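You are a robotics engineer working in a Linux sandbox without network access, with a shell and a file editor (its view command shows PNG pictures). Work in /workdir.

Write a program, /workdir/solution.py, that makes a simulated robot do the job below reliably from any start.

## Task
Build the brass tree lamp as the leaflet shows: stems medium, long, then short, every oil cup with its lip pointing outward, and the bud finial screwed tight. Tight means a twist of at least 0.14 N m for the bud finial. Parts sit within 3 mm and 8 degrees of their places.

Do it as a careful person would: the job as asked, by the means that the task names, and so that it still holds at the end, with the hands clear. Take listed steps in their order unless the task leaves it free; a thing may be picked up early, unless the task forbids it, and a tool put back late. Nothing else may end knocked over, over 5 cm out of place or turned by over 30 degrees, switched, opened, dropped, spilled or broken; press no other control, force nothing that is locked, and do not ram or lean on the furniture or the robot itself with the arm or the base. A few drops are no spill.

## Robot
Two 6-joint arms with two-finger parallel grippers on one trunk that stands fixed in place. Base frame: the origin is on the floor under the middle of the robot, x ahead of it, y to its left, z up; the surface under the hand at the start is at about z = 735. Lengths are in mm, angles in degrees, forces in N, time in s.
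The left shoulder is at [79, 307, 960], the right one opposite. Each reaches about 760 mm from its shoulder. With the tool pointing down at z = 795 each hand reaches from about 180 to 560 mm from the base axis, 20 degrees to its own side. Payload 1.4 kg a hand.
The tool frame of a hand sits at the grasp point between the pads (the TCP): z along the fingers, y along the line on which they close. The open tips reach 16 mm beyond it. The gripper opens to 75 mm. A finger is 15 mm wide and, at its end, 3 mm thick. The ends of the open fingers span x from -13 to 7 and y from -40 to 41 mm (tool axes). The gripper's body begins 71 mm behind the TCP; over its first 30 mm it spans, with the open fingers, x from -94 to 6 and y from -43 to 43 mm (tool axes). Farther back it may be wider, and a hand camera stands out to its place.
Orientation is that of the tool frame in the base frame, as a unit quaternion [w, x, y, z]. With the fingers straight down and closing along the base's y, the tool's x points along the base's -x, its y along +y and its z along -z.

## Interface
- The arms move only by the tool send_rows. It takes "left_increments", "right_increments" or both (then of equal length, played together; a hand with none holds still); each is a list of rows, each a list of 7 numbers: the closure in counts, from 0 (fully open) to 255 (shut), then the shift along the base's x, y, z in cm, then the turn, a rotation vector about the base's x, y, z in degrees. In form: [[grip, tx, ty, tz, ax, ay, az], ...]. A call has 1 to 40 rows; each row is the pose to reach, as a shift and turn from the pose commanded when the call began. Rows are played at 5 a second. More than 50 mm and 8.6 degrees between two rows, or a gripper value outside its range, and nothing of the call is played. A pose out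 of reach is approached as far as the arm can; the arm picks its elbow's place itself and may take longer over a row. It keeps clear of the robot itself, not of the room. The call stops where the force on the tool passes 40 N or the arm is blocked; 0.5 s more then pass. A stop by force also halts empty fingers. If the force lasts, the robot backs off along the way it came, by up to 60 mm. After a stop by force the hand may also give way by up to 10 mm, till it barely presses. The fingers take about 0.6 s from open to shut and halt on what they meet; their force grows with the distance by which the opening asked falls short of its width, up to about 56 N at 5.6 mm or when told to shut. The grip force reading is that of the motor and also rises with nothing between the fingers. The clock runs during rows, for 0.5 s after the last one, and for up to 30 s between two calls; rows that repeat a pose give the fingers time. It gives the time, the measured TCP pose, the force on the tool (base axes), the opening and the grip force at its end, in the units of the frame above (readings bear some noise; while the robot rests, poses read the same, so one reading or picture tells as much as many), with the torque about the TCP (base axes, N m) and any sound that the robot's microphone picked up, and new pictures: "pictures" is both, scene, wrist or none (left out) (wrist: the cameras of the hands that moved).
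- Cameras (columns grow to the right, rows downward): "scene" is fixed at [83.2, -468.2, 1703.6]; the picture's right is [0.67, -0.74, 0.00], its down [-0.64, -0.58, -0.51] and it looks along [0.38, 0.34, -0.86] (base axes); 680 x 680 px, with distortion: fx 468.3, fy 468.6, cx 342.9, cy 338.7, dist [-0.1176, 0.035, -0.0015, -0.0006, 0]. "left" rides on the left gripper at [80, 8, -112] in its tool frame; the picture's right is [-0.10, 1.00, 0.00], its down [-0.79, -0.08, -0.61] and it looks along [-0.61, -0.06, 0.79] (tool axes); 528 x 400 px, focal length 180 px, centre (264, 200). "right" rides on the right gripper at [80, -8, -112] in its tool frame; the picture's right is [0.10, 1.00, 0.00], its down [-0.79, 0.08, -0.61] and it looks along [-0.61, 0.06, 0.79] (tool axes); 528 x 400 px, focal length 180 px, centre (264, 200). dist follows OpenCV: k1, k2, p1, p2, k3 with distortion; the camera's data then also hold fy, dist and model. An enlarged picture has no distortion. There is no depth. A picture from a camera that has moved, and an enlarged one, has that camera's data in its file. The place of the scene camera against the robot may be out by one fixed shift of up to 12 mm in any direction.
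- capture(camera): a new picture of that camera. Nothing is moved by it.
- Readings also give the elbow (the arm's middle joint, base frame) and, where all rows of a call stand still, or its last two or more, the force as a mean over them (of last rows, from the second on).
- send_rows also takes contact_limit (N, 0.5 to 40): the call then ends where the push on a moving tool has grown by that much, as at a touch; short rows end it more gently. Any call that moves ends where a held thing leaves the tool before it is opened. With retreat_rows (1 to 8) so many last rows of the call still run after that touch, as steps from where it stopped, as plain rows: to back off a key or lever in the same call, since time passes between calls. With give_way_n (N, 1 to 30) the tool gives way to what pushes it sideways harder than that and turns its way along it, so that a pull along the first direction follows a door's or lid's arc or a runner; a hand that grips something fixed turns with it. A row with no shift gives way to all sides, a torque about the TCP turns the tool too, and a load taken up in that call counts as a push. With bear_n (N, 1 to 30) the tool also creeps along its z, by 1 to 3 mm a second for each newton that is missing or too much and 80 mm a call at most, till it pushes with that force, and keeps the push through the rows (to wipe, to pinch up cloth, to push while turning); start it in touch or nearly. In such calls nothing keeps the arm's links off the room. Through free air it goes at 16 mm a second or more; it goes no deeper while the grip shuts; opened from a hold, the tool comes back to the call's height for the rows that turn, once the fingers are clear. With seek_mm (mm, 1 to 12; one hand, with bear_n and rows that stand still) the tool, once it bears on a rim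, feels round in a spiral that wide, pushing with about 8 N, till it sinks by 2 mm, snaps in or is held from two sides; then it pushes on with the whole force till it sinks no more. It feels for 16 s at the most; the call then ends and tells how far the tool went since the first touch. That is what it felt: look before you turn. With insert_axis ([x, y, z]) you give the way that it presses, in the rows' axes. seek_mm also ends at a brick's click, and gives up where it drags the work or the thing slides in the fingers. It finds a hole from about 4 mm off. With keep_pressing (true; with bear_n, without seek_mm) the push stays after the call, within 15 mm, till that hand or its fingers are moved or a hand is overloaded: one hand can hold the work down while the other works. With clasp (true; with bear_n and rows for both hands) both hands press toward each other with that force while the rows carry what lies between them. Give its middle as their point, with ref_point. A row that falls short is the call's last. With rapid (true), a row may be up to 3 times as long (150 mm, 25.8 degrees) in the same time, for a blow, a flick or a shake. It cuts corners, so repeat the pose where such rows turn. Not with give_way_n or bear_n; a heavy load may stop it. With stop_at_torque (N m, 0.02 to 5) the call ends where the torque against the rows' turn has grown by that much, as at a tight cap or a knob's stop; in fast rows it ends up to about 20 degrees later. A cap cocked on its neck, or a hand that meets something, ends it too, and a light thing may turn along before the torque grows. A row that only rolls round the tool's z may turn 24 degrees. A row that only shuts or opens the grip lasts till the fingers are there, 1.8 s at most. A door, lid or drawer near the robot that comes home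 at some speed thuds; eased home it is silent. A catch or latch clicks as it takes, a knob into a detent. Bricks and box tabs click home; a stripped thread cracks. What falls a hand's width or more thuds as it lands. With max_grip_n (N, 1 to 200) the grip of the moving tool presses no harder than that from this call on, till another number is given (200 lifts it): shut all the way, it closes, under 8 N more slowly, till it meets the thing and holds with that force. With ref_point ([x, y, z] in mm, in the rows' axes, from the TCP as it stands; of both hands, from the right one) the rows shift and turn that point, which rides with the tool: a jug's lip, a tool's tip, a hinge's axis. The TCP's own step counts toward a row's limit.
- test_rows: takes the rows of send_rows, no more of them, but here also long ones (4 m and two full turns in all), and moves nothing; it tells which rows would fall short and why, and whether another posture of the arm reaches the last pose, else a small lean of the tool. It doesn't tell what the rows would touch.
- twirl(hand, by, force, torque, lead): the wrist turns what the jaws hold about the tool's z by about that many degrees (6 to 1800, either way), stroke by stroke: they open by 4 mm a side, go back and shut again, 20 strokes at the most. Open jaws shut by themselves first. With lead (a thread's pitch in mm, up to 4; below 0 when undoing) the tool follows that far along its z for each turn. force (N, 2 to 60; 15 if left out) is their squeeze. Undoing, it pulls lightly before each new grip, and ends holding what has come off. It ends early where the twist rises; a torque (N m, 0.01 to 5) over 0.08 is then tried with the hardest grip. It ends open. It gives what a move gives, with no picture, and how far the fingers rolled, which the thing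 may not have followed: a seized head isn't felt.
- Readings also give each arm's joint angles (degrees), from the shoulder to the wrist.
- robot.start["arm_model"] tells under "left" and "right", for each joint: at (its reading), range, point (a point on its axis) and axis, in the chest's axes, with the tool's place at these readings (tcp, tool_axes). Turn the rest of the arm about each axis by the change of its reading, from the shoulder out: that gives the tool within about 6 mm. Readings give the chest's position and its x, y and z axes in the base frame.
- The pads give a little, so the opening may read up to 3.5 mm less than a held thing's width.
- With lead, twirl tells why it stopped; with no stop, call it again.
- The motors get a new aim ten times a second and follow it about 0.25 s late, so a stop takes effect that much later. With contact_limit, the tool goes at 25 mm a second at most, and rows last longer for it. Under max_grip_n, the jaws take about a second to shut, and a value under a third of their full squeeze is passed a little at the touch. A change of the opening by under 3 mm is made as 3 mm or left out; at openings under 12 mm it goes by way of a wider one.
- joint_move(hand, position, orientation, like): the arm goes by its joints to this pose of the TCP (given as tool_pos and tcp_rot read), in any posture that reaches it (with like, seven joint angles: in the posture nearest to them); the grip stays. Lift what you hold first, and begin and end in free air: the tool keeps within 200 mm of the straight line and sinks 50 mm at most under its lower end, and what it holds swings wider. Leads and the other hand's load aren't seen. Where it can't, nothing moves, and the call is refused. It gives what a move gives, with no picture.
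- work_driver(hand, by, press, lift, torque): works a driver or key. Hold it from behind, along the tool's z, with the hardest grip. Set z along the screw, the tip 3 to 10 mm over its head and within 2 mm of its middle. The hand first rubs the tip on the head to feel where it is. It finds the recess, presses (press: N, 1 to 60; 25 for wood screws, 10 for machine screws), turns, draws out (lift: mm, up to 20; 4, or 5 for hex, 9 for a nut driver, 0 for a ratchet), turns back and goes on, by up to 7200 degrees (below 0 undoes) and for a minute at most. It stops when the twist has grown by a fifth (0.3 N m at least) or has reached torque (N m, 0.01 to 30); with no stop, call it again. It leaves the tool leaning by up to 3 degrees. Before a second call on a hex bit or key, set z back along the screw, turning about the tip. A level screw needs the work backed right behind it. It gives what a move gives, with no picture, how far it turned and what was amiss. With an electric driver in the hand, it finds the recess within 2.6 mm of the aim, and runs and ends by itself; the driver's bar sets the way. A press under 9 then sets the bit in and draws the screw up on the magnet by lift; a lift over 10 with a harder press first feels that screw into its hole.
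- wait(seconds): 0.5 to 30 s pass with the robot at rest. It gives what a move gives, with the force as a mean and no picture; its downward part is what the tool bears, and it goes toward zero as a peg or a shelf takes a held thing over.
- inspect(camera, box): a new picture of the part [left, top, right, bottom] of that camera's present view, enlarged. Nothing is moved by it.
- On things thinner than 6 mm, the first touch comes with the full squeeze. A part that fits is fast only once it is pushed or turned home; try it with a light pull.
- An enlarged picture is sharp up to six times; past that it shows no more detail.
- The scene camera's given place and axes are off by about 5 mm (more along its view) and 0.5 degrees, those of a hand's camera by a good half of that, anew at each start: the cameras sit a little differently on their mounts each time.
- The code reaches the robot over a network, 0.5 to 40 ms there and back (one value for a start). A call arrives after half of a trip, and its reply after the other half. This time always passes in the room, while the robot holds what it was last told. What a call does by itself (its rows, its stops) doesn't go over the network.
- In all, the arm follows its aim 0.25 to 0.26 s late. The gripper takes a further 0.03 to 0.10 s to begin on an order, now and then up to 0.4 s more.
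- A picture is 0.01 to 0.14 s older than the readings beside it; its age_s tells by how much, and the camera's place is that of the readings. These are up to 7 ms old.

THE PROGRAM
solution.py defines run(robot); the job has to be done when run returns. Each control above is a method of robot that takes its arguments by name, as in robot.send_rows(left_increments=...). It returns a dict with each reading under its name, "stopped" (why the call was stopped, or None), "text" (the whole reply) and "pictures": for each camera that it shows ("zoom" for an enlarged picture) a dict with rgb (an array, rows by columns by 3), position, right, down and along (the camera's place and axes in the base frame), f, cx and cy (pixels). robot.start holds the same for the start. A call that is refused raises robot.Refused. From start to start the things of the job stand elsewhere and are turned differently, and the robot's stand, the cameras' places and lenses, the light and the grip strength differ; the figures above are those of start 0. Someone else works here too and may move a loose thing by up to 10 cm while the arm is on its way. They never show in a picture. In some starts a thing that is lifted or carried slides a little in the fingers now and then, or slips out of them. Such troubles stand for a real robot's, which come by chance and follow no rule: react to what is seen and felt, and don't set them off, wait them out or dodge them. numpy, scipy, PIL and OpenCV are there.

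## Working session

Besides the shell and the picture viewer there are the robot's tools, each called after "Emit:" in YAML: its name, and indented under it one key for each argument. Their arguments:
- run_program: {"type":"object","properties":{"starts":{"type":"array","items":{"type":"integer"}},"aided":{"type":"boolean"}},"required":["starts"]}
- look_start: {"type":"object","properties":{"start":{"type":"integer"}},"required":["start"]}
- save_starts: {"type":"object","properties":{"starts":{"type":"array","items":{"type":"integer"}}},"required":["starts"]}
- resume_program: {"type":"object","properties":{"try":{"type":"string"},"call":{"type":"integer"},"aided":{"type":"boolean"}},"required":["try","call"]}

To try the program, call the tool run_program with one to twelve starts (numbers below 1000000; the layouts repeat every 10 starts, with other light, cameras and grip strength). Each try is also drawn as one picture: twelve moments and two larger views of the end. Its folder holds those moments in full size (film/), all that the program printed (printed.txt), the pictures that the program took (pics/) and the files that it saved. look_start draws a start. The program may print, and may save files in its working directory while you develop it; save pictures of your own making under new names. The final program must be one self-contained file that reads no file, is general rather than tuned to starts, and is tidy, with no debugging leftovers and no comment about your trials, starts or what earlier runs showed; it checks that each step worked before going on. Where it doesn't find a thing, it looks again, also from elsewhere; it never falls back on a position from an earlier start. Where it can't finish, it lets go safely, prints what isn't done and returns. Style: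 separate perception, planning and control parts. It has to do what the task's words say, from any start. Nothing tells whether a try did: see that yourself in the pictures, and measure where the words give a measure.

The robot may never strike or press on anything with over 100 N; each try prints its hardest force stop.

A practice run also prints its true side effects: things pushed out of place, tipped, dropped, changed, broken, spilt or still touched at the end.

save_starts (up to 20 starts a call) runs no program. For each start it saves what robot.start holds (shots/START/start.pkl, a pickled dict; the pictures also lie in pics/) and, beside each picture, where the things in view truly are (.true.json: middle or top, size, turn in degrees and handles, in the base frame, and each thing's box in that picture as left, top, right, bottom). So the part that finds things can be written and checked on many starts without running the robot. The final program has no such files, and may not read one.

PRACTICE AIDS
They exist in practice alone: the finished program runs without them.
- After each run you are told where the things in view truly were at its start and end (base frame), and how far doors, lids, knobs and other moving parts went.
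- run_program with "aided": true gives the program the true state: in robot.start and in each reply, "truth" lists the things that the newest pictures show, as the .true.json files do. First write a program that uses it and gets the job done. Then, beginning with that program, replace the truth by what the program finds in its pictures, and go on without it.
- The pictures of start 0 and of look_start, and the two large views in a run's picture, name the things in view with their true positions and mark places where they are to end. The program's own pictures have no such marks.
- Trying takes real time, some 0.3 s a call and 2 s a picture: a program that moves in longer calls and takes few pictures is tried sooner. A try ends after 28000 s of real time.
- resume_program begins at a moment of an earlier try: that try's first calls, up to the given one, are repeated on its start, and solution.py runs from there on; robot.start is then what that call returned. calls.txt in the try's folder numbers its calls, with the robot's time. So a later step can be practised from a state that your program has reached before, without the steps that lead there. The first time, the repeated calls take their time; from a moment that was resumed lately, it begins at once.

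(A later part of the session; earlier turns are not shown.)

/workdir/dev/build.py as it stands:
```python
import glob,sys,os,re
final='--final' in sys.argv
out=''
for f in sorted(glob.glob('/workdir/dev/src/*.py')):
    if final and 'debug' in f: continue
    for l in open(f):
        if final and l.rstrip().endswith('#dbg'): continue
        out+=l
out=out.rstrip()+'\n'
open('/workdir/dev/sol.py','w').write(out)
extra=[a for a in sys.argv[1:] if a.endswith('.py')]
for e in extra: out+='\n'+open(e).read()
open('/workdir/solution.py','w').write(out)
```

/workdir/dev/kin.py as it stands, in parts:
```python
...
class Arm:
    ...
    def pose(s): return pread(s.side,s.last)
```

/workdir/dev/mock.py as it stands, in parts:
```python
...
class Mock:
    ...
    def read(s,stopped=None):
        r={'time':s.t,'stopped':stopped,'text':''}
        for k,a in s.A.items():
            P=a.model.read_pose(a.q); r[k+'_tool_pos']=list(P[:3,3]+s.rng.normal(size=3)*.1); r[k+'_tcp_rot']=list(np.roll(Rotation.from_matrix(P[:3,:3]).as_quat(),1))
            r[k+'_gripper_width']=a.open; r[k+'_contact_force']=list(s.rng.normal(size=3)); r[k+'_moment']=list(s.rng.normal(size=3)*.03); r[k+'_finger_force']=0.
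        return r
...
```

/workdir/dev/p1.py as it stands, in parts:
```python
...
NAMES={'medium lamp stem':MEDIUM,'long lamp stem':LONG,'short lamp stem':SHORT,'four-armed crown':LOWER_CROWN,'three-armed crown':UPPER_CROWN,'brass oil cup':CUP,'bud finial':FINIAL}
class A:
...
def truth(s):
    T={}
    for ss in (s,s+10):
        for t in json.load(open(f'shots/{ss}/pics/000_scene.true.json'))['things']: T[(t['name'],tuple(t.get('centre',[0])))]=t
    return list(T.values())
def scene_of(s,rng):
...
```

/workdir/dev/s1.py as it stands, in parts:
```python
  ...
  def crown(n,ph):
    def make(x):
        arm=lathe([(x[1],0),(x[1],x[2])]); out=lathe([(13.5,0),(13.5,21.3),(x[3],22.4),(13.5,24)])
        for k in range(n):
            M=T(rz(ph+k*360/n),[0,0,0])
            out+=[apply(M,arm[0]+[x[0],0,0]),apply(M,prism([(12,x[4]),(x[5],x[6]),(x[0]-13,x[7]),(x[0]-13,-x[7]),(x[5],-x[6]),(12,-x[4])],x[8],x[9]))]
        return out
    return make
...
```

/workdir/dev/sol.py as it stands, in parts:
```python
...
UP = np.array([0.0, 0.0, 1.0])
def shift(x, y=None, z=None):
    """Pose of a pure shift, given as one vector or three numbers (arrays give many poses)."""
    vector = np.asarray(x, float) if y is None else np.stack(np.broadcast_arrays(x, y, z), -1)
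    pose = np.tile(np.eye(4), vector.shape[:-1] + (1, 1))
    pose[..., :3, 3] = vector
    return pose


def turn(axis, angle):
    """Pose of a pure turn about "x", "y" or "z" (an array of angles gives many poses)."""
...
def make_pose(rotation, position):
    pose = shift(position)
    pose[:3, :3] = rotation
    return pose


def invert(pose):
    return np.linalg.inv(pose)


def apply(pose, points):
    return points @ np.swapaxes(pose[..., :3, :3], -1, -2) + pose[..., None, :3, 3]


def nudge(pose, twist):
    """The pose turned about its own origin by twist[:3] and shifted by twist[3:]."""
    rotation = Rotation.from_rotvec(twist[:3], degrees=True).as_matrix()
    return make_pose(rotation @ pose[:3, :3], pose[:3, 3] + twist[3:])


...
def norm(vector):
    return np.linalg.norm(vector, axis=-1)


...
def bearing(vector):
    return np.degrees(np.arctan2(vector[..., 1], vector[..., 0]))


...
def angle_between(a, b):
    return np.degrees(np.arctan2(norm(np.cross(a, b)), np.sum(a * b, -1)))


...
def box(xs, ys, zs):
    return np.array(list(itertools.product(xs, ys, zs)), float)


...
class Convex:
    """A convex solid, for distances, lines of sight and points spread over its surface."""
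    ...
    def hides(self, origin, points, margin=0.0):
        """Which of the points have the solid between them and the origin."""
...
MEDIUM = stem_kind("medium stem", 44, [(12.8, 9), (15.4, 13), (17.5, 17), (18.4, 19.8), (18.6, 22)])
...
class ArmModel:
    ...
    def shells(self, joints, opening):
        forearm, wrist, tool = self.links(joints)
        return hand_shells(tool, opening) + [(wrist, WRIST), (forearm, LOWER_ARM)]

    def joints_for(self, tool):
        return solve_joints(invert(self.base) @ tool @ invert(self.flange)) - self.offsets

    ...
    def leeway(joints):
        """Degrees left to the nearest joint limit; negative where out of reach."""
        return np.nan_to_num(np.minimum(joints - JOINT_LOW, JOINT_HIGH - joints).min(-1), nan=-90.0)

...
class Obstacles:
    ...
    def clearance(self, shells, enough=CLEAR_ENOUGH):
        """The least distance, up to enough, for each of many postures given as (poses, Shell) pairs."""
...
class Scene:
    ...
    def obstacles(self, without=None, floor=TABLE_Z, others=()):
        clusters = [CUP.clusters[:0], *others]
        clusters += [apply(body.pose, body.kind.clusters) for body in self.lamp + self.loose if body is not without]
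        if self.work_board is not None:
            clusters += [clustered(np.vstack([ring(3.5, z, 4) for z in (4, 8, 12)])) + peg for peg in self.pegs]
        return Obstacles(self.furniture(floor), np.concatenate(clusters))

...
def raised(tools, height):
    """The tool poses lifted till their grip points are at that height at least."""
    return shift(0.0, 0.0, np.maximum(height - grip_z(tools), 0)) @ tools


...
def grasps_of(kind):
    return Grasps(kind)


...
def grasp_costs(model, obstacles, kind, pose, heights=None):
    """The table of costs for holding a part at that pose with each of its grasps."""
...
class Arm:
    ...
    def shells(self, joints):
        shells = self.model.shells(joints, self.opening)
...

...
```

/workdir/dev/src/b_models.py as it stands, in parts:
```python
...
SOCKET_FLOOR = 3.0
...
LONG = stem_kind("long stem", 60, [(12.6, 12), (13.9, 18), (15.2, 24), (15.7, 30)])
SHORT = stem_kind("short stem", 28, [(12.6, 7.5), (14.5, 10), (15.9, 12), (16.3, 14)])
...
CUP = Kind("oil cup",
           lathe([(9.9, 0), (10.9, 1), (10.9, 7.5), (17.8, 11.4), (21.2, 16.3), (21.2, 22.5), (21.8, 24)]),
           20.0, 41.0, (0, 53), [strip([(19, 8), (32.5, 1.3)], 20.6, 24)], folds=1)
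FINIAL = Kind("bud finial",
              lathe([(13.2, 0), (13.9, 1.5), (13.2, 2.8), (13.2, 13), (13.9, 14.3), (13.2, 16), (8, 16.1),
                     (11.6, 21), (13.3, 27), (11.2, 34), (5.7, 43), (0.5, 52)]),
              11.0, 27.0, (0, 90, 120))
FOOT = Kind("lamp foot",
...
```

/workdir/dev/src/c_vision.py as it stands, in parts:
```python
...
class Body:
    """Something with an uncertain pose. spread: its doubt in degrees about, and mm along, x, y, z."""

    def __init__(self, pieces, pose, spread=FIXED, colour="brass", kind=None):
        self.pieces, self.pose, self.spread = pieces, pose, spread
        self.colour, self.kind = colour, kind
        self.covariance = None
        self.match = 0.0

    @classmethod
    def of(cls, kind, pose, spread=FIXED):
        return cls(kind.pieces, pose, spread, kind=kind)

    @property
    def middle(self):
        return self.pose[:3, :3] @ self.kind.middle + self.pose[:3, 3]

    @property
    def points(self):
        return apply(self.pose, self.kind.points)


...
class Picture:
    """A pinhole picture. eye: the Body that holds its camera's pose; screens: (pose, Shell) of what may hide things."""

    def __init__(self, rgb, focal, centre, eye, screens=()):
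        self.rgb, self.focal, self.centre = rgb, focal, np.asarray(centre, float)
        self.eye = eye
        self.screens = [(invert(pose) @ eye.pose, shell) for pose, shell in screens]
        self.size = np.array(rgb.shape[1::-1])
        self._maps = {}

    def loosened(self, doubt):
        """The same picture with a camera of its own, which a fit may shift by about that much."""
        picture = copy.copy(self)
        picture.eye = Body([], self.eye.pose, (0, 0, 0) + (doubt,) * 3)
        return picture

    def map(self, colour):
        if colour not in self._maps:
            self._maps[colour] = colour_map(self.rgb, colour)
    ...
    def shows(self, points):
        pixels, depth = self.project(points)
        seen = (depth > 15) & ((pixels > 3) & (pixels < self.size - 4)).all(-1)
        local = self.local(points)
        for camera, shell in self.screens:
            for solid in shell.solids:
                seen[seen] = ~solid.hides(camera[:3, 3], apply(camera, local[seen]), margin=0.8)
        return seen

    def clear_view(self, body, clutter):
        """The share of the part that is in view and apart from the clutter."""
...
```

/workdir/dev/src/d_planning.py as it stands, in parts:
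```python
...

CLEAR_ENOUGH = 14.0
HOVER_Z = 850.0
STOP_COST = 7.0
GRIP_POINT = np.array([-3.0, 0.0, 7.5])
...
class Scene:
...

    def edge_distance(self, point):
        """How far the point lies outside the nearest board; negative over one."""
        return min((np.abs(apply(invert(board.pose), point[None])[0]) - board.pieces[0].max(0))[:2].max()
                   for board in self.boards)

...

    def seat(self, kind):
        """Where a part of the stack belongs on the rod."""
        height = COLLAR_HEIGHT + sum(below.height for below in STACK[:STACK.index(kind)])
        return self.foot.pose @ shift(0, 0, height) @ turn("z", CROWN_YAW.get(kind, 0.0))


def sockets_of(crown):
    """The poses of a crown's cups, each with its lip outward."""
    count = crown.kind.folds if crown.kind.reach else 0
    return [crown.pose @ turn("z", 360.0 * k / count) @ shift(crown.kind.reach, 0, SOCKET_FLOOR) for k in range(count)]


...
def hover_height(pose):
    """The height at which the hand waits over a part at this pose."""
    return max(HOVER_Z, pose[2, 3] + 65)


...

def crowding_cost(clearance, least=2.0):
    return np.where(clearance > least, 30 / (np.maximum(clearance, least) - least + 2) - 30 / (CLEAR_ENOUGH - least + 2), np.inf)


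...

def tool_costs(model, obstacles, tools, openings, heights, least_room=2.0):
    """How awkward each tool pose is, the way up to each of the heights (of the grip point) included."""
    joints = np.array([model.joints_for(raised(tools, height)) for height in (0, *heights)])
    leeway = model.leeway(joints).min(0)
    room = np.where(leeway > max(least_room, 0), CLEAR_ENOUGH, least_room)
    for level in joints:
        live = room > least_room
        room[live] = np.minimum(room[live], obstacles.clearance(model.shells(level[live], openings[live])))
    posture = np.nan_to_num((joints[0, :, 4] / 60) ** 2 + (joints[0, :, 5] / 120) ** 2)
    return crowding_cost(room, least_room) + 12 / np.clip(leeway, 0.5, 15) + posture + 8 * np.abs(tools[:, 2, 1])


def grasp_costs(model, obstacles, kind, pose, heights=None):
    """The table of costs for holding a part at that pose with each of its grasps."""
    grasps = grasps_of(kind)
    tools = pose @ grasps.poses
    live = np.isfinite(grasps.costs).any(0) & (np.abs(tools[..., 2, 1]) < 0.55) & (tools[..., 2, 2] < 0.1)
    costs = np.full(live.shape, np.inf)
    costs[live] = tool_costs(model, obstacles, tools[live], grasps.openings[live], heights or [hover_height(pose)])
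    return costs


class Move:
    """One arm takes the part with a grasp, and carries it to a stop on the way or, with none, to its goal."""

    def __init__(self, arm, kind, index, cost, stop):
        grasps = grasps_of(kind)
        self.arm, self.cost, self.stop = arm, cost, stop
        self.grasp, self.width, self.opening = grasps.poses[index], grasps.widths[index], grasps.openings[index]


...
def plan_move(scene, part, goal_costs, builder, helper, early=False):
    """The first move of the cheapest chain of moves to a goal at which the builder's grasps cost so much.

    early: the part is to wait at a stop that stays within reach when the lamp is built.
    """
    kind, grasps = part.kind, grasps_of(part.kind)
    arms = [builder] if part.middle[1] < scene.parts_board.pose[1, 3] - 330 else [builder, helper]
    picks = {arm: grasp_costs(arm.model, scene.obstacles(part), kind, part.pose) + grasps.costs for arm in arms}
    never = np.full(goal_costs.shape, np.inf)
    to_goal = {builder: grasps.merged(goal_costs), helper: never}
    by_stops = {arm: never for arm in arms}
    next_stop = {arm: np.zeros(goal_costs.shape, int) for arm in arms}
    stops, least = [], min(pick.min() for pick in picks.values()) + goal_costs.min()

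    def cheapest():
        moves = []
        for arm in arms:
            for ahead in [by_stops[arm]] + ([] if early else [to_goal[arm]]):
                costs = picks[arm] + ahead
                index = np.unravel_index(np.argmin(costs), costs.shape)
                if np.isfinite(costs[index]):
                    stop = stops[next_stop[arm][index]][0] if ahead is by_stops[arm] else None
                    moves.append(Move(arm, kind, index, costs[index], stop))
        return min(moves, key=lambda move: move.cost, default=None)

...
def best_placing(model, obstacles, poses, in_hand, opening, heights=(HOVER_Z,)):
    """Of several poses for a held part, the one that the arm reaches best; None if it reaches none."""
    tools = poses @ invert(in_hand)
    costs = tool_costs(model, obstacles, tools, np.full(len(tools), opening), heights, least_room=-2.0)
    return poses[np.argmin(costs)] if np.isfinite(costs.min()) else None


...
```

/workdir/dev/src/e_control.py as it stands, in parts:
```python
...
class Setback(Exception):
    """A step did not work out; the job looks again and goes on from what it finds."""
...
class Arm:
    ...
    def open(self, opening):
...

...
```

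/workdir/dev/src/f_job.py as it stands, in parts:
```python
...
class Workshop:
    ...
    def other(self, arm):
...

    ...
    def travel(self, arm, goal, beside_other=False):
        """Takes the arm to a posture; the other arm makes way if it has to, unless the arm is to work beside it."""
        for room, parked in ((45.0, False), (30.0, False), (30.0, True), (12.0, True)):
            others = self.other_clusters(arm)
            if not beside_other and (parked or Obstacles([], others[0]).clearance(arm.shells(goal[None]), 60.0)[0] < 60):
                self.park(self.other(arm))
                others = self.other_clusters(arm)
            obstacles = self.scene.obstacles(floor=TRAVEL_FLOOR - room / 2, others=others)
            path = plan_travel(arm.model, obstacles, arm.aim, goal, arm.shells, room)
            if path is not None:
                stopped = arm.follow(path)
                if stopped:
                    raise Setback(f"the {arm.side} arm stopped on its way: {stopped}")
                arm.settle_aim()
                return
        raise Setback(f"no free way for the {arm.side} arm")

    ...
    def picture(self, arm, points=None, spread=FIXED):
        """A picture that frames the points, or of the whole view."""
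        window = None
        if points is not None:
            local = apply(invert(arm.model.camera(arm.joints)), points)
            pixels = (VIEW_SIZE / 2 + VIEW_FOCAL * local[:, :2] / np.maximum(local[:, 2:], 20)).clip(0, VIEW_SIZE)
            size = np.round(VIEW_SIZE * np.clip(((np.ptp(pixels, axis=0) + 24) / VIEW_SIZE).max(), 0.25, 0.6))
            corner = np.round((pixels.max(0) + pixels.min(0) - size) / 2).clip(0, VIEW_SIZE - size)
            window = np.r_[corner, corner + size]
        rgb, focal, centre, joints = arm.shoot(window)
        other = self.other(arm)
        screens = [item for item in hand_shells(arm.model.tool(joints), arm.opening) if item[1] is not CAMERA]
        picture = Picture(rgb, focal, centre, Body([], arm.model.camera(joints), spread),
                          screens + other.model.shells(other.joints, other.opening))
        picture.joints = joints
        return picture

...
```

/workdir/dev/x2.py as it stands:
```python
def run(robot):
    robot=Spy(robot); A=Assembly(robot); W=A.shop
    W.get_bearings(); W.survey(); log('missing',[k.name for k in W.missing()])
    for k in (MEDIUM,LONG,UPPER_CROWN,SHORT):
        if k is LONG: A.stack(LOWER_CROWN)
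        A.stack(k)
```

View /workdir/view/a.png

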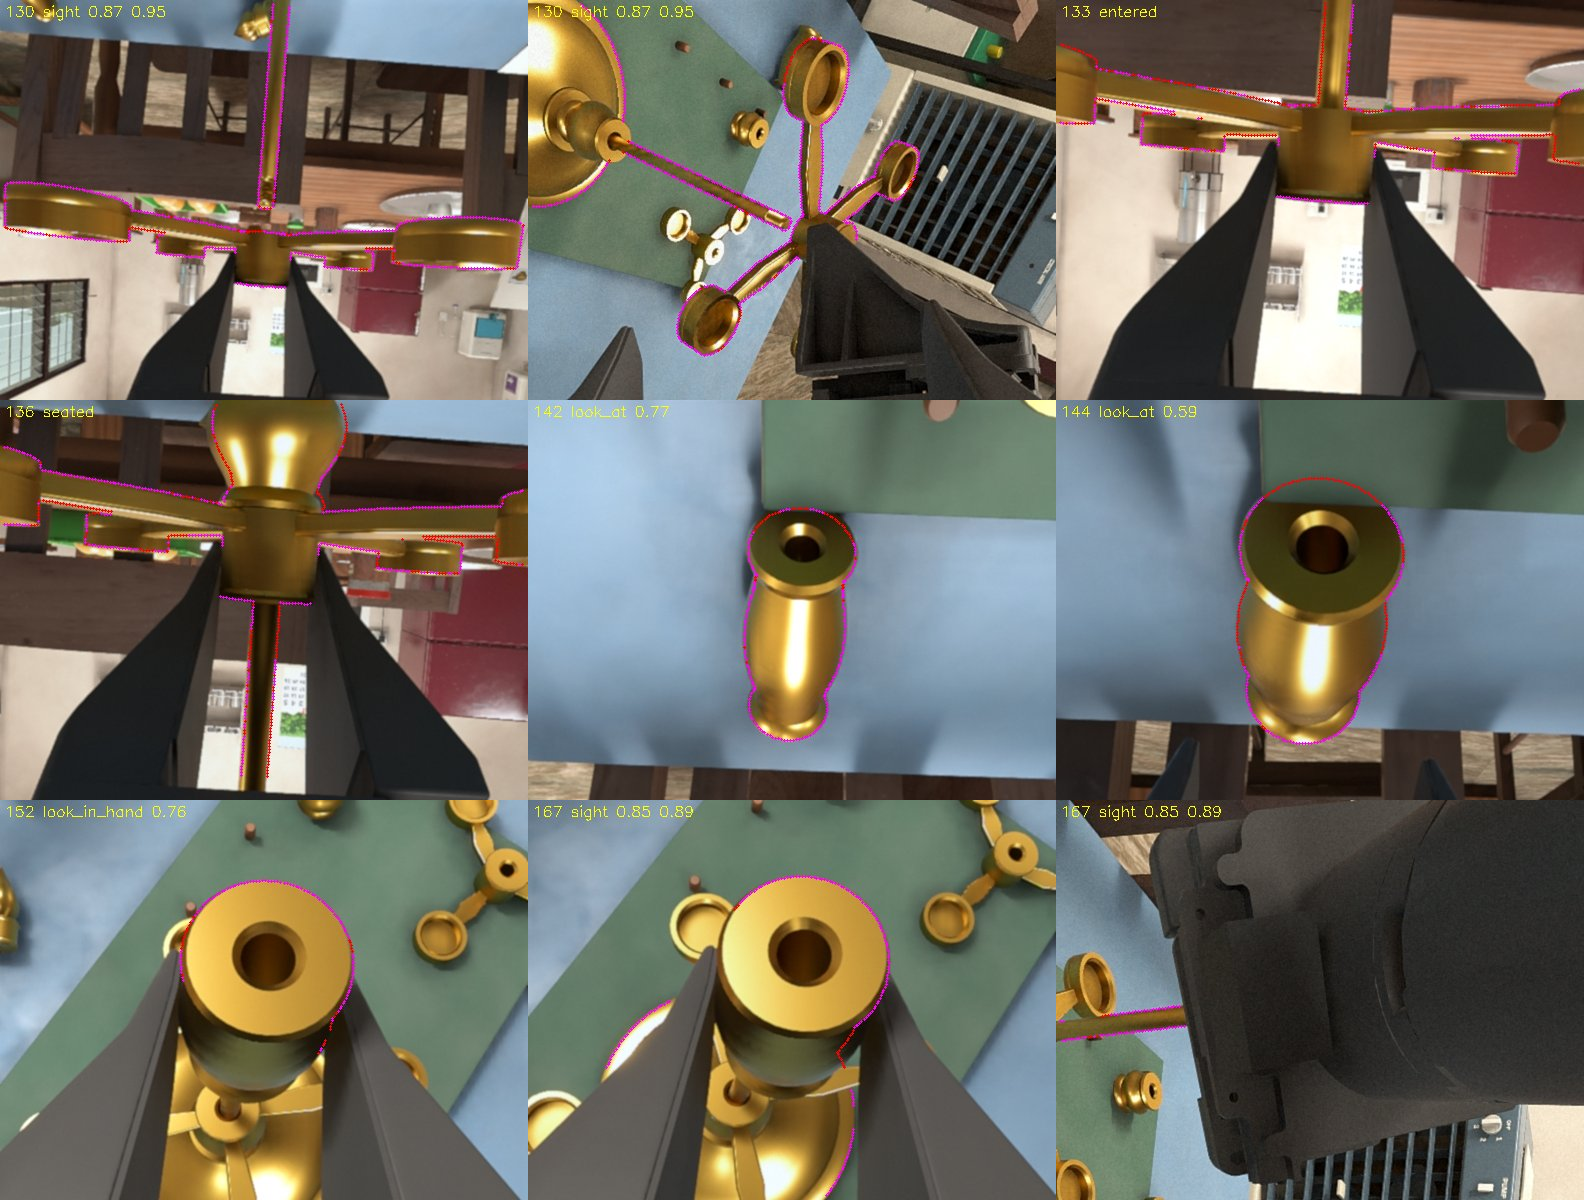

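```bash
cd /workdir; ls runs/010_start0 | head -20; sed -n 120,142p runs/010_start0/calls.txt | cut -c1-260
```

```text
calls.txt
dbg
film
film.png
log.txt
pics
printed.txt
solution.py
120 188.7 s send_rows
121 190.4 s send_rows
122 190.5 s inspect
123 195.6 s send_rows
124 195.6 s inspect
125 200.3 s send_rows
126 200.3 s inspect
127 200.4 s inspect
128 201.9 s send_rows
129 201.9 s inspect
130 202.0 s inspect
131 203.1 s send_rows
132 205.3 s send_rows
133 205.3 s inspect
134 208.7 s send_rows
135 210.1 s send_rows
136 210.1 s inspect
137 211.3 s send_rows
138 212.8 s send_rows
139 212.9 s inspect
140 218.6 s send_rows
141 218.6 s capture
142 218.7 s inspect
```

```bash
cd /workdir; cat dev/p1.py dev/p2.py; grep -E "found|missing" runs/010_start7/log.txt | cut -c1-140
```

```text
from s2 import *
import sol
NAMES={'medium lamp stem':MEDIUM,'long lamp stem':LONG,'short lamp stem':SHORT,'four-armed crown':LOWER_CROWN,'three-armed crown':UPPER_CROWN,'brass oil cup':CUP,'bud finial':FINIAL}
class A:
    def __init__(s,side): s.side=side; s.model=ArmModel([60,300 if side=='left' else -300,960],shift(80,0,-112))
def truth(s):
    T={}
    for ss in (s,s+10):
        for t in json.load(open(f'shots/{ss}/pics/000_scene.true.json'))['things']: T[(t['name'],tuple(t.get('centre',[0])))]=t
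    return list(T.values())
def scene_of(s,rng):
    sc=Scene(); T=truth(s); fy=[t for t in T if t['name']=='lamp foot'][0]['centre'][1]
    sc.work_board=board_body(WORK_BOARD,shift(488,fy-70,747)); sc.parts_board=board_body(PARTS_BOARD,shift(488,fy+490,747)); sc.foot=Body.of(FOOT,shift(478,fy,747))
    for t in T:
        k=NAMES.get(t['name'])
        if k is None: continue
        R=turn('z',rng.uniform(0,360))@turn('y',t['tilt'])@turn('z',rng.uniform(60,300) if k is CUP else 0) if t['tilt'] else turn('z',t['yaw']+(90 if k is UPPER_CROWN else 0))
        off={CUP:6.5,UPPER_CROWN:14}.get(k,0); P=shift(t['centre'])@R@shift(-k.middle-[off,0,0]); b=Body.of(k,P)
        b.pose=shift(0,0,sc.support(b.middle)-apply(P,k.corners)[:,2].min())@P; sc.loose.append(b)
    return sc
def descr(m,part):
    u=invert(m.grasp)[:3,2]; T=part.pose@m.grasp
    return '%s c%.0f a=%.0f%s wp=%.0f yz=%.2f -> %s'%(m.arm.side[0],m.cost,np.degrees(np.arctan2(-u[0],-u[2])),' END' if abs(u[1])>.9 else '',angle_between(T[:3,2],-UP),T[2,1],'goal' if m.stop is None else '(%.0f,%.0f t%.0f)'%(*m.stop[:2,3],tilt_of(m.stop)))
if __name__=='__main__':
  R,L=A('right'),A('left'); rng=np.random.default_rng(int(sys.argv[1]))
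  for s in range(10):
    sc=scene_of(s,rng); t0=time.time(); print('== layout',s)
    for k in STACK:
        steps=[(k,sc.seat(k))]+([(CUP,sc.seat(k)@turn('z',360/k.folds*i)@shift(k.reach,0,SOCKET_FLOOR)) for i in range(k.folds)] if k.reach else [])
        for kind,goal in steps:
            c=[b for b in sc.loose if b.kind is kind]
            if not c: continue
            part=min(c,key=lambda b:b.middle[1]); out=[]
            gc=grasp_costs(R.model,sc.obstacles(part),kind,goal,(goal[2,3]+70,) if kind is CUP else (980+35+kind.grip_height,))
            d='%s(%.0f,%.0f t%.0f) goal %.1f'%(kind.name,*part.middle[:2],tilt_of(part.pose),gc.min())
            for n in range(4):
                m=plan_move(sc,part,gc,R,L)
                if m is None: out.append('NONE'); break
                out.append(descr(m,part))
                if m.stop is None: break
                part.pose=m.stop
            if kind is not CUP or tilt_of(goal)>1 or len(out)!=2 or m is None or 't0)' not in d or s==0: print('  ',d,' | '.join(out))
            sc.loose.remove(part); part.pose=goal; sc.fitted.append(part)
    print('   time %.1f'%(time.time()-t0))
from p1 import *
import sol
sc=scene_of(0,np.random.default_rng(0)); sc.loose=[]; R=A('right'); ob=sc.obstacles()
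for gp in ([-1.5,0,9.5],[-3.5,0,6.5],[-4.7,0,7.1],[-4,0,3]):
  print(gp)
  for k in (MEDIUM,LOWER_CROWN,LONG,SHORT):
    out=[]
    for a in (36,42,48,54,60,66):
        G=tool_attitude(0,a)@shift(-np.array(gp)); r=[]
        for P in (shift(sc.seat(k)[:3,3]),shift(478,-260,900),shift(380,-80,735),shift(420,-420,747)):
            az=bearing(P[:3,3]-[60,-300,0]); T=P@shift(0,0,k.grip_height)@turn('z',az)@G; q=R.model.joints_for(T[None]); 
            r.append('%.0f'%ob.clearance(R.model.shells(q,np.array([k.grip_width+15])))[0] if R.model.leeway(q)[0]>0 else 'X')
        out.append('%d:'%a+'/'.join(r))
    print('  ',k.name[:6],*out)
[46 62s c24]   found oil cup [405.97  85.5  758.89] tilt 0 yaw -157 match 0.87
[46 62s c24]   found oil cup [492.56 282.38 759.36] tilt 0 yaw -112 match 0.93
[46 62s c24]   found oil cup [354.13 280.14 750.71] tilt 54 yaw -129 match 0.76
[46 62s c24]   found oil cup [417.68 359.69 759.37] tilt 0 yaw 60 match 0.93
[46 62s c24]   found four-armed crown [521.67 142.21 759.53] tilt 0 yaw 45 match 0.93
[46 62s c24]   found oil cup [493.81 363.95 759.05] tilt 0 yaw 100 match 0.88
[46 62s c24]   found oil cup [567.86 357.03 759.55] tilt 0 yaw 114 match 0.85
[46 62s c24]   found oil cup [573.19 260.81 759.53] tilt 0 yaw -17 match 0.77
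[61 91s c30]   found three-armed crown [ 437.5  -463.86  759.38] tilt 0 yaw 67 match 0.95
[61 91s c30]   found medium stem [ 643.96 -250.21  754.29] tilt 79 yaw -1 match 0.81
[61 91s c30]   found long stem [ 573.83 -425.66  777.11] tilt 0 yaw 3 match 0.96
[61 91s c30]   found short stem [ 343.08 -343.69  750.71] tilt 85 yaw -8 match 0.84
[61 91s c30]   found bud finial [ 617.86 -358.6   749.64] tilt 125 yaw 173 match 0.85
[61 91s c30] missing []
```

```bash
cd /workdir; cat > dev/p3.py <<'EOF'
from p1 import *
sc=scene_of(7,np.random.default_rng(0)); R=A('right'); print(sc.foot.pose[:3,3])
part=[b for b in sc.loose if b.kind is MEDIUM][0]
for az in (-1,179,45,90):
    P=shift(644,-250.2,754.3)@turn('z',az)@turn('y',79)@shift(-MEDIUM.middle); part.pose=P
    ob=sc.obstacles(part); G=grasps_of(MEDIUM); c=grasp_costs(R.model,ob,MEDIUM,P); print(az,'min',c.min(),np.isfinite(c).sum())
    tools=(P@G.poses); ok=(np.abs(tools[...,2,1])<.55)&(tools[...,2,2]<.1)
    q=R.model.joints_for(tools[ok]); lee=R.model.leeway(q); m=lee>2
    room=ob.clearance(R.model.shells(q[m],G.openings[ok][m])); 
    q2=R.model.joints_for(raised(tools[ok][m],850)); room2=ob.clearance(R.model.shells(q2,G.openings[ok][m]))
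    o=np.argsort(-np.minimum(room,room2))[:6]; T=tools[ok][m]
    for i in o: print('   room %.1f %.1f wp %.0f yz %.2f az %.0f'%(room[i],room2[i],angle_between(T[i,:3,2],-UP),T[i,2,1],bearing(T[i,:3,2])),q[m][i].round(), [round(float(ob.clearance([(p[i:i+1],s)])[0]),1) for p,s in R.model.shells(q[m],G.openings[ok][m])])
EOF
python3 dev/build.py dev/x2.py; cd dev; head -12 s2.py; cd ..; PYTHONPATH=dev python3 dev/p3.py
```

```text
import sys,time; sys.path.insert(0,'/workdir/dev')
t=time.time()
from sol import *
print('import',time.time()-t,[(k.name,len(k.points),len(k.pieces)) for k in list(KIT)+[FOOT]])
import pickle,json
np.set_printoptions(precision=2,suppress=True,linewidth=170)
def cam_pose(c): return make_pose(Rotation.from_matrix(np.array([c['right'],c['down'],c['along']]).T).as_matrix(),c['position'])
def pread(side,r):
    q=list(r[side+'_tcp_rot']); return make_pose(Rotation.from_quat(q[1:]+q[:1]).as_matrix(),r[side+'_tool_pos'])
def draw(p,bodies,clutter=()):
    im=p.rgb.copy()
    for b in bodies:Traceback (most recent call last):
  File "/workdir/dev/p3.py", line 1, in <module>
    from p1 import *
  File "/workdir/dev/p1.py", line 1, in <module>
    from s2 import *
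  File "/workdir/dev/s2.py", line 3, in <module>
    from sol import *
  File "/workdir/dev/sol.py", line 12, in <module>
    import cv2
ModuleNotFoundError: No module named 'cv2'
```

```bash
cd /workdir; python3 dev/p3.py | tail -30
```

```text
import 0.7109262943267822 [('oil cup', 276, 4), ('oil cup', 276, 4), ('oil cup', 276, 4), ('oil cup', 276, 4), ('oil cup', 276, 4), ('oil cup', 276, 4), ('oil cup', 276, 4), ('medium stem', 342, 5), ('four-armed crown', 859, 10), ('long stem', 374, 5), ('three-armed crown', 587, 8), ('short stem', 254, 5), ('bud finial', 241, 5), ('lamp foot', 2633, 6)]
[ 478. -260.  747.]
-1 min inf 0
   room 1.6 14.0 wp 46 yz -0.49 az -41 [15. 70. 54. 26. 36.  2.] [14.0, 11.9, 1.6, 14.0, 14.0, 14.0]
   room 1.0 1.7 wp 40 yz 0.49 az 47 [ -4.  71.  49.  31. -30.   6.] [14.0, 10.6, 14.0, 1.0, 1.7, 14.0]
   room 0.9 5.6 wp 33 yz 0.34 az 36 [ -1.  69.  51.  32. -19.   6.] [14.0, 6.2, 14.0, 4.6, 5.6, 0.9]
   room 0.7 11.0 wp 40 yz -0.34 az -30 [12. 66. 61. 22. 26.  3.] [14.0, 8.6, 5.2, 14.0, 14.0, 0.7]
   room 0.1 1.6 wp 46 yz 0.49 az 39 [ -4.  64.  69.  11. -29.  10.] [14.0, 0.1, 14.0, 1.6, 14.0, 14.0]
   room 0.1 -0.0 wp 40 yz 0.34 az 28 [ -1.  61.  70.  12. -18.   8.] [14.0, 0.1, 14.0, 5.2, 1.1, 0.1]
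179 min inf 0
   room 1.3 2.2 wp 43 yz -0.49 az -32 [14. 67. 61. 20. 29. -9.] [14.0, 2.4, 1.3, 14.0, 14.0, 13.3]
   room 0.9 5.0 wp 39 yz 0.49 az 37 [ -3.  67.  60.  23. -24.  18.] [14.0, 5.2, 14.0, 0.9, 14.0, 14.0]
   room 0.9 6.2 wp 39 yz -0.49 az -39 [14. 74. 43. 37. 30. -6.] [14.0, 7.2, 0.9, 14.0, 6.2, 13.2]
   room 0.7 4.8 wp 37 yz 0.49 az 41 [ -3.  70.  52.  30. -25.  16.] [14.0, 7.6, 14.0, 0.7, 4.8, 14.0]
   room -2.7 3.4 wp 31 yz 0.34 az 32 [ -1.  70.  49.  34. -16.  12.] [14.0, 7.7, 14.0, 4.3, 3.4, -2.7]
   room -2.8 -0.0 wp 43 yz 0.49 az 30 [ -3.  62.  72.   9. -22.  21.] [14.0, -2.8, 14.0, 1.3, 13.9, 12.9]
45 min 2.291492704378668 5
   room 9.2 14.0 wp 47 yz 0.00 az 45 [ -2.  61.  72.  11. -32. -36.] [14.0, 12.4, 11.8, 14.0, 10.2, 9.2]
   room 8.9 12.1 wp 48 yz 0.17 az 56 [ -4.  68.  57.  26. -40. -36.] [14.0, 8.9, 14.0, 10.4, 12.1, 14.0]
   room 5.7 5.7 wp 45 yz 0.17 az 57 [ -4.  70.  51.  32. -38. -37.] [14.0, 13.0, 14.0, 10.1, 5.7, 14.0]
   room 4.6 14.0 wp 44 yz 0.00 az 45 [ -2.  62.  68.  16. -30. -37.] [14.0, 13.9, 12.8, 14.0, 5.6, 4.6]
   room 3.7 14.0 wp 50 yz 0.00 az 45 [ -3.  60.  76.   5. -35. -35.] [14.0, 3.7, 10.8, 14.0, 14.0, 13.8]
   room 1.4 14.0 wp 51 yz 0.17 az 55 [ -5.  67.  62.  20. -42. -35.] [14.0, 1.4, 14.0, 10.7, 14.0, 14.0]
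90 min 7.171988395514996 11
   room 6.7 14.0 wp 53 yz -0.34 az 71 [ -6.  72.  51.  40. -51. -93.] [14.0, 8.6, 6.7, 14.0, 14.0, 14.0]
   room 6.4 14.0 wp 51 yz -0.34 az 69 [ -5.  71.  53.  38. -48. -92.] [14.0, 8.8, 6.4, 14.0, 14.0, 14.0]
   room 6.0 14.0 wp 48 yz -0.34 az 67 [ -4.  69.  55.  37. -45. -90.] [14.0, 9.4, 6.0, 14.0, 14.0, 14.0]
   room 5.7 14.0 wp 45 yz -0.34 az 65 [ -3.  68.  56.  36. -41. -89.] [14.0, 9.0, 5.7, 14.0, 14.0, 14.0]
   room 4.2 14.0 wp 40 yz -0.34 az 61 [ -2.  66.  58.  34. -35. -87.] [14.0, 8.0, 5.2, 14.0, 14.0, 4.2]
   room 3.3 14.0 wp 23 yz -0.34 az -37 [ 14.  81.  28.  56.  18. -73.] [14.0, 14.0, 3.3, 14.0, 6.8, 12.9]
```

```bash
cd /workdir; python3 - <<'EOF'
import re
def sub(f,a,b,n=1):
    s=open(f).read(); assert a in s,(f,a); open(f,'w').write(s.replace(a,b,n))
P='dev/src/d_planning.py'; V='dev/src/c_vision.py'; J='dev/src/f_job.py'; M='dev/src/b_models.py'; C='dev/src/e_control.py'
sub(P,'''def crowding_cost(clearance, least=2.0):
    return np.where(clearance > least, 30 / (np.maximum(clearance, least) - least + 2) - 30 / (CLEAR_ENOUGH - least + 2), np.inf)
''','''def crowding_cost(clearance, least=LEAST_ROOM):
    room = np.maximum(clearance - least, 0)
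    return np.where(room > 0, 60 / (room + 2) - 60 / (CLEAR_ENOUGH - least + 2), np.inf)
''')
sub(P,'CLEAR_ENOUGH = 14.0\n','CLEAR_ENOUGH = 14.0\nLEAST_ROOM = -1.0\n')
sub(P,'heights, least_room=2.0):','heights, least_room=LEAST_ROOM):')
sub(P,'leeway > max(least_room, 0)','leeway > max(least_room + 3, 0)')
sub(P,'least_room=-2.0)','least_room=-4.0)')
sub(P,'''    def seat(self, kind):''','''    def on_rod(self, kind):
        return next((body for body in self.fitted if body.kind is kind), None)

    def cups_on(self, crown):
        """The cup in each of the crown's sockets, or None."""
        return [next((cup for cup in self.fitted if cup.kind is CUP and norm(cup.pose[:3, 3] - socket[:3, 3]) < 20), None)
                for socket in sockets_of(crown)]

    def move_crown(self, crown, rotation):
        """Gives the crown another attitude; its cups go with it."""
        change = make_pose(rotation, crown.pose[:3, 3]) @ invert(crown.pose)
        for body in filter(None, [*self.cups_on(crown), crown]):
            body.pose = change @ body.pose

    def seat(self, kind):''')
sub(P,'''def sockets_of(crown):
    """The poses of a crown's cups, each with its lip outward."""
    count = crown.kind.folds if crown.kind.reach else 0
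    return [crown.pose @ turn("z", 360.0 * k / count) @ shift(crown.kind.reach, 0, SOCKET_FLOOR) for k in range(count)]
''','''def sockets_of(crown):
    """The poses of a crown's cups, each with its lip outward."""
    count = crown.kind.folds if crown.kind.reach else 0
    return [crown.pose @ turn("z", 360.0 * k / count) @ shift(crown.kind.reach, 0, SOCKET_FLOOR) for k in range(count)]
''')
sub(P,'''def grasp_costs(model, obstacles, kind, pose, heights=None):
    """The table of costs for holding a part at that pose with each of its grasps."""
    grasps = grasps_of(kind)
    tools = pose @ grasps.poses
    live = np.isfinite(grasps.costs).any(0) & (np.abs(tools[..., 2, 1]) < 0.55) & (tools[..., 2, 2] < 0.1)
    costs = np.full(live.shape, np.inf)
    costs[live] = tool_costs(model, obstacles, tools[live], grasps.openings[live], heights or [hover_height(pose)])
    return costs
''','''def grasp_costs(model, obstacles, kind, pose, heights=None):
    """The table of costs for holding a part at that pose with each of its grasps."""
    grasps = grasps_of(kind)
    tools = pose @ grasps.poses
    live = np.isfinite(grasps.costs).any(0) & (np.abs(tools[..., 2, 1]) < 0.55) & (tools[..., 2, 2] < 0.1)
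    costs = np.full(live.shape, np.inf)
    costs[live] = tool_costs(model, obstacles, tools[live], grasps.openings[live], heights or [hover_height(pose)])
    return costs


def fitting_costs(model, obstacles, kind, pose, heights):
    """The same for fitting a part. Grasps from which the camera cannot look under it cost more."""
    camera_rise = (pose @ grasps_of(kind).poses)[..., 2, 0]
    blind = 8 * np.maximum(camera_rise, 0) if kind is CUP else 60 * np.maximum(camera_rise + 0.4, 0)
    return grasp_costs(model, obstacles, kind, pose, heights) + blind
''')
sub(M,"              11.0, 27.0, (0, 90, 120))","              16.0, 27.0, (0, 90, 120))")
# board occlusion
sub(V,'''    """A pinhole picture. eye: the Body that holds its camera's pose; screens: (pose, Shell) of what may hide things."""

    def __init__(self, rgb, focal, centre, eye, screens=()):
        self.rgb, self.focal, self.centre = rgb, focal, np.asarray(centre, float)
        self.eye = eye
''','''    """A pinhole picture.

    eye: the Body that holds its camera's pose; screens: (pose, Shell) of the robot's parts that may
    hide things; ledges: the solids of the room that may.
    """

    def __init__(self, rgb, focal, centre, eye, screens=(), ledges=()):
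        self.rgb, self.focal, self.centre = rgb, focal, np.asarray(centre, float)
        self.eye, self.ledges = eye, ledges
''')
sub(V,'''margin=0.8)
        return seen''','''margin=0.8)
        for solid in self.ledges:
            seen[seen] = ~solid.hides(self.eye.pose[:3, 3], points[seen])
        return seen''')
sub(P,'''    def edge_distance(self, point):''','''    @property
    def ledges(self):
        """The boards as solids that hide what lies on the table behind them."""
        return [Convex(apply(board.pose, np.vstack([board.pieces[0] - depth * UP for depth in (1.5, 20)])))
                for board in self.boards]

    def edge_distance(self, point):''')
sub(J,"screens + other.model.shells(other.joints, other.opening))","screens + other.model.shells(other.joints, other.opening), self.scene.ledges)")
sub(J,'''        for room, parked in ((45.0, False)''','''        if arm.model.leeway(goal) < 0:
            raise Setback(f"a pose is out of the {arm.side} arm's reach")
        for room, parked in ((45.0, False)''')
EOF
cat > dev/p4.py <<'EOF'
# Monte Carlo: lying parts behind the foot
from p1 import *
rng=np.random.default_rng(1); R=A('right'); bad=0; N=0; cs=[]
for it in range(120):
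    sc=scene_of(int(rng.integers(10)),rng); sc.loose=[]; k=[MEDIUM,LONG,SHORT,FINIAL][it%4]; fy=sc.foot.pose[1,3]
    p=np.array([rng.uniform(620,690),fy+rng.uniform(-120,80),0]); t=rng.choice([90,90,80,0]) if k is not FINIAL else rng.choice([90,120,0])
    P=shift(p)@turn('z',rng.uniform(0,360))@turn('y',t)@shift(-k.middle); P=shift(0,0,735-apply(P,k.corners)[:,2].min())@P
    c=grasp_costs(R.model,sc.obstacles(),k,P)+grasps_of(k).costs; cs.append(c.min())
    if c.min()>25: print(k.name,'x %.0f dy %.0f fy %.0f tilt %d az %.0f cost %.0f'%(p[0],p[1]-fy,fy,t,bearing(P[:3,2]),c.min()))
print(np.percentile(np.minimum(cs,99),[25,50,75,90]))
EOF
python3 dev/build.py; python3 dev/p4.py | tail -40
```

```text
import 0.8062703609466553 [('oil cup', 276, 4), ('oil cup', 276, 4), ('oil cup', 276, 4), ('oil cup', 276, 4), ('oil cup', 276, 4), ('oil cup', 276, 4), ('oil cup', 276, 4), ('medium stem', 342, 5), ('four-armed crown', 859, 10), ('long stem', 374, 5), ('three-armed crown', 587, 8), ('short stem', 254, 5), ('bud finial', 241, 5), ('lamp foot', 2633, 6)]
long stem x 673 dy -1 fy -260 tilt 90 az -30 cost inf
long stem x 664 dy 19 fy -260 tilt 90 az -172 cost 29
short stem x 684 dy 14 fy -260 tilt 0 az 0 cost inf
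medium stem x 685 dy 13 fy -260 tilt 90 az 58 cost inf
bud finial x 684 dy 51 fy -260 tilt 90 az 80 cost 30
short stem x 687 dy 33 fy -160 tilt 0 az 0 cost inf
short stem x 662 dy -20 fy -310 tilt 90 az 149 cost 28
bud finial x 658 dy 1 fy -310 tilt 90 az -130 cost inf
[ 1.75  6.08  8.71 14.84]
```

```bash
cd /workdir; cat > dev/p3.py <<'EOF'
from p1 import *
R=A('right')
for lay,k,x,dy,t,az in ((7,SHORT,684,14,0,0),(7,LONG,673,-1,90,-30),(7,MEDIUM,685,13,90,58),(0,FINIAL,658,1,90,-130)):
    sc=scene_of(lay,np.random.default_rng(0)); sc.loose=[]; fy=sc.foot.pose[1,3]
    P=shift(x,fy+dy,0)@turn('z',az)@turn('y',t)@shift(-k.middle); P=shift(0,0,735-apply(P,k.corners)[:,2].min())@P
    ob=sc.obstacles(); G=grasps_of(k); print(k.name)
    tools=(P@G.poses); ok=(np.abs(tools[...,2,1])<.55)&(tools[...,2,2]<.1)
    q=R.model.joints_for(tools[ok]); lee=R.model.leeway(q); m=lee>2
    room=ob.clearance(R.model.shells(q[m],G.openings[ok][m])); 
    q2=R.model.joints_for(raised(tools[ok][m],850)); room2=np.where(R.model.leeway(q2)>2,ob.clearance(R.model.shells(np.nan_to_num(q2),G.openings[ok][m])),-9)
    o=np.argsort(-np.minimum(room,room2))[:4]; T=tools[ok][m]
    for i in o: print('   room %.1f %.1f wp %.0f yz %.2f az %.0f'%(room[i],room2[i],angle_between(T[i,:3,2],-UP),T[i,2,1],bearing(T[i,:3,2])),q[m][i].round(), [round(float(ob.clearance([(p[i:i+1],s)])[0]),1) for p,s in R.model.shells(q[m],G.openings[ok][m])])
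EOF
python3 dev/p3.py | tail -20; python3 - <<'EOF'
import sys; sys.path.insert(0,'/workdir/dev')
import io,contextlib
with contextlib.redirect_stdout(io.StringIO()):
    from p1 import *
for s in range(10):
    T=truth(s); fy=[t for t in T if t['name']=='lamp foot'][0]['centre'][1]
    print(s,fy,[(t['name'][:6],round(t['centre'][0]),round(t['centre'][1]-fy),round(t['tilt'])) for t in T if t['name'] in NAMES and t['centre'][1]<fy+250])
EOF
```

```text
short stem
   room -3.8 2.9 wp 51 yz 0.00 az -40 [13. 73. 50. 20. 38. 40.] [6.4, -3.8, 2.9, 9.9, 6.0, 7.5]
   room -4.5 9.7 wp 51 yz 0.00 az -30 [12. 68. 62.  7. 31. 29.] [12.5, -4.5, 9.7, 9.9, 7.2, -2.3]
   room -5.5 13.9 wp 45 yz 0.00 az 10 [ 4. 65. 67.  3. -4. -4.] [14.0, -5.5, 9.3, 9.3, -2.1, -36.5]
   room -5.5 14.0 wp 45 yz 0.00 az 0 [ 6. 65. 67.  3.  4.  4.] [14.0, -5.5, 9.3, 9.3, -2.2, -38.0]
long stem
   room -1.2 14.0 wp 41 yz 0.50 az 11 [-1. 64. 69.  7. -8. 40.] [14.0, 14.0, 14.0, -1.2, 1.3, 0.2]
   room -1.6 4.9 wp 38 yz 0.50 az 18 [ -2.  68.  59.  18. -12.  38.] [6.7, 14.0, 4.9, -1.6, 10.3, 8.5]
   room -4.2 14.0 wp 43 yz 0.50 az 8 [-0. 62. 73.  1. -5. 41.] [14.0, 11.0, 14.0, -1.0, -3.2, -4.2]
   room -4.3 11.7 wp 52 yz -0.17 az -38 [12. 69. 59. 13. 37. 24.] [13.8, -4.3, 7.7, 14.0, 11.4, 2.2]
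medium stem
   room -1.4 4.8 wp 52 yz -0.17 az 50 [ -3.  71.  56.  16. -39. -52.] [14.0, -1.4, 10.1, 5.5, 4.8, 13.1]
   room -2.4 2.8 wp 50 yz 0.00 az -32 [12. 69. 59. 12. 32. 31.] [8.5, 3.0, 2.8, 14.0, 11.5, -2.4]
   room -2.7 -2.7 wp 46 yz -0.17 az 48 [ -1.  72.  49.  25. -33. -53.] [7.9, 8.7, 9.4, -0.0, -2.7, 2.4]
   room -5.0 9.5 wp 54 yz -0.34 az 43 [ -2.  65.  70.   0. -34. -55.] [14.0, -5.0, 5.9, 9.5, 4.9, 3.9]
bud finial
   room 0.9 4.4 wp 45 yz 0.00 az 50 [ -2.  70.  53.  25. -34. -43.] [13.0, 0.9, 9.2, 9.2, 4.4, 10.6]
   room -1.7 14.0 wp 50 yz -0.00 az -40 [12. 66. 66. 12. 37. 39.] [14.0, -1.7, 9.7, 9.7, 3.7, 0.5]
   room -2.1 14.0 wp 46 yz -0.17 az 40 [ -1.  64.  69.  10. -28. -45.] [14.0, 1.0, 5.6, 12.9, -0.6, -2.1]
   room -4.6 14.0 wp 51 yz 0.00 az 50 [ -4.  68.  62.  14. -39. -41.] [14.0, -4.6, 9.8, 9.8, 14.0, 14.0]
0 -260.0 [('medium', 669, -116, 0), ('long l', 637, -255, 90), ('three-', 428, -216, 0), ('short ', 551, -213, 0), ('bud fi', 672, -34, 90)]
1 -160.0 [('medium', 626, -100, 0), ('long l', 516, -155, 0), ('three-', 405, -218, 0), ('short ', 558, -301, 90), ('bud fi', 588, 17, 90)]
2 -310.0 [('medium', 627, 2, 0), ('long l', 493, -182, 0), ('three-', 369, -226, 0), ('short ', 641, -242, 90), ('bud fi', 668, 90, 90)]
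3 -310.0 [('medium', 622, -6, 0), ('long l', 592, -173, 0), ('three-', 461, -221, 0), ('short ', 573, -230, 0), ('bud fi', 573, 90, 0)]
4 -260.0 [('medium', 637, -120, 0), ('long l', 560, -207, 0), ('three-', 407, -188, 0), ('short ', 547, -288, 90), ('bud fi', 625, -38, 90)]
5 -210.0 [('medium', 624, -43, 0), ('long l', 343, -132, 90), ('three-', 482, -228, 0), ('short ', 640, -247, 90), ('bud fi', 586, 56, 90)]
6 -260.0 [('medium', 646, -62, 0), ('long l', 573, -165, 0), ('three-', 448, -239, 0), ('short ', 573, -230, 0), ('bud fi', 669, 50, 90)]
7 -260.0 [('medium', 642, 10, 75), ('long l', 573, -165, 0), ('three-', 442, -191, 0), ('short ', 342, -84, 90), ('bud fi', 616, -98, 127)]
8 -160.0 [('medium', 646, -73, 90), ('long l', 482, -264, 0), ('three-', 451, -163, 0), ('short ', 573, -230, 0), ('bud fi', 654, -15, 90)]
9 -260.0 [('medium', 592, 5, 0), ('long l', 563, -138, 0), ('three-', 413, -206, 0), ('short ', 594, -254, 0), ('bud fi', 655, -53, 90)]
```

```bash
cd /workdir; python3 - <<'EOF'
def sub(f,a,b,n=1):
    s=open(f).read(); assert a in s,(f,a); open(f,'w').write(s.replace(a,b,n))
P='dev/src/d_planning.py'
sub(P,'''def grasp_costs(model, obstacles, kind, pose, heights=None):
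    """The table of costs for holding a part at that pose with each of its grasps."""
    grasps = grasps_of(kind)
    tools = pose @ grasps.poses
''','''def grasp_costs(model, obstacles, kind, pose, heights=None, slant=np.eye(4)):
    """The table of costs for holding a part at that pose with each of its grasps."""
    grasps = grasps_of(kind)
    tools = pose @ grasps.poses @ slant
''')
sub(P,'''class Move:
    """One arm takes the part with a grasp, and carries it to a stop on the way or, with none, to its goal."""

    def __init__(self, arm, kind, index, cost, stop):
        grasps = grasps_of(kind)
        self.arm, self.cost, self.stop = arm, cost, stop
        self.grasp, self.width, self.opening = grasps.poses[index], grasps.widths[index], grasps.openings[index]
''','''def picking_costs(model, obstacles, part):
    """The same for taking a part, with the table of grasps: where it is hard to get at, they may slant a little."""
    grasps = grasps_of(part.kind)
    slants, tables = [np.eye(4)], [grasp_costs(model, obstacles, part.kind, part.pose) + grasps.costs]
    if tables[0].min() > 10 and norm(part.middle - model.shoulder[:3, 3]) < 720:
        for twist in box((-5, 0, 5), (-3, 0, 3), (-5, 0, 5)):
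            slants.append(nudge(shift(GRIP_POINT), np.r_[twist, 0, 0, 0]) @ shift(-GRIP_POINT))
            costs = grasp_costs(model, obstacles, part.kind, part.pose, slant=slants[-1])
            tables.append(costs + grasps.costs + norm(twist) / 3)
    return np.min(tables, 0), grasps.poses @ np.array(slants)[np.argmin(tables, 0)]


class Move:
    """One arm takes the part with a grasp, and carries it to a stop on the way or, with none, to its goal."""

    def __init__(self, arm, part, grasp, index, cost, stop):
        grasps = grasps_of(part.kind)
        self.arm, self.part, self.grasp, self.cost, self.stop = arm, part, grasp, cost, stop
        self.width, self.opening = grasps.widths[index], grasps.openings[index]
''')
sub(P,'''    picks = {arm: grasp_costs(arm.model, scene.obstacles(part), kind, part.pose) + grasps.costs for arm in arms}
''','''    picks, holds = {}, {}
    for arm in arms:
        picks[arm], holds[arm] = picking_costs(arm.model, scene.obstacles(part), part)
''')
sub(P,"moves.append(Move(arm, kind, index, costs[index], stop))","moves.append(Move(arm, part, holds[arm][index], index, costs[index], stop))")
sub('dev/p4.py',"c=grasp_costs(R.model,sc.obstacles(),k,P)+grasps_of(k).costs;","c=picking_costs(R.model,sc.obstacles(),Body.of(k,P))[0];")
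EOF
python3 dev/build.py; time python3 dev/p4.py | tail -40
```

```text
import 0.6534013748168945 [('oil cup', 276, 4), ('oil cup', 276, 4), ('oil cup', 276, 4), ('oil cup', 276, 4), ('oil cup', 276, 4), ('oil cup', 276, 4), ('oil cup', 276, 4), ('medium stem', 342, 5), ('four-armed crown', 859, 10), ('long stem', 374, 5), ('three-armed crown', 587, 8), ('short stem', 254, 5), ('bud finial', 241, 5), ('lamp foot', 2633, 6)]
[ 1.75  5.92  8.44 10.16]
real	0m4.878s
user	0m6.116s
sys	0m0.165s
```

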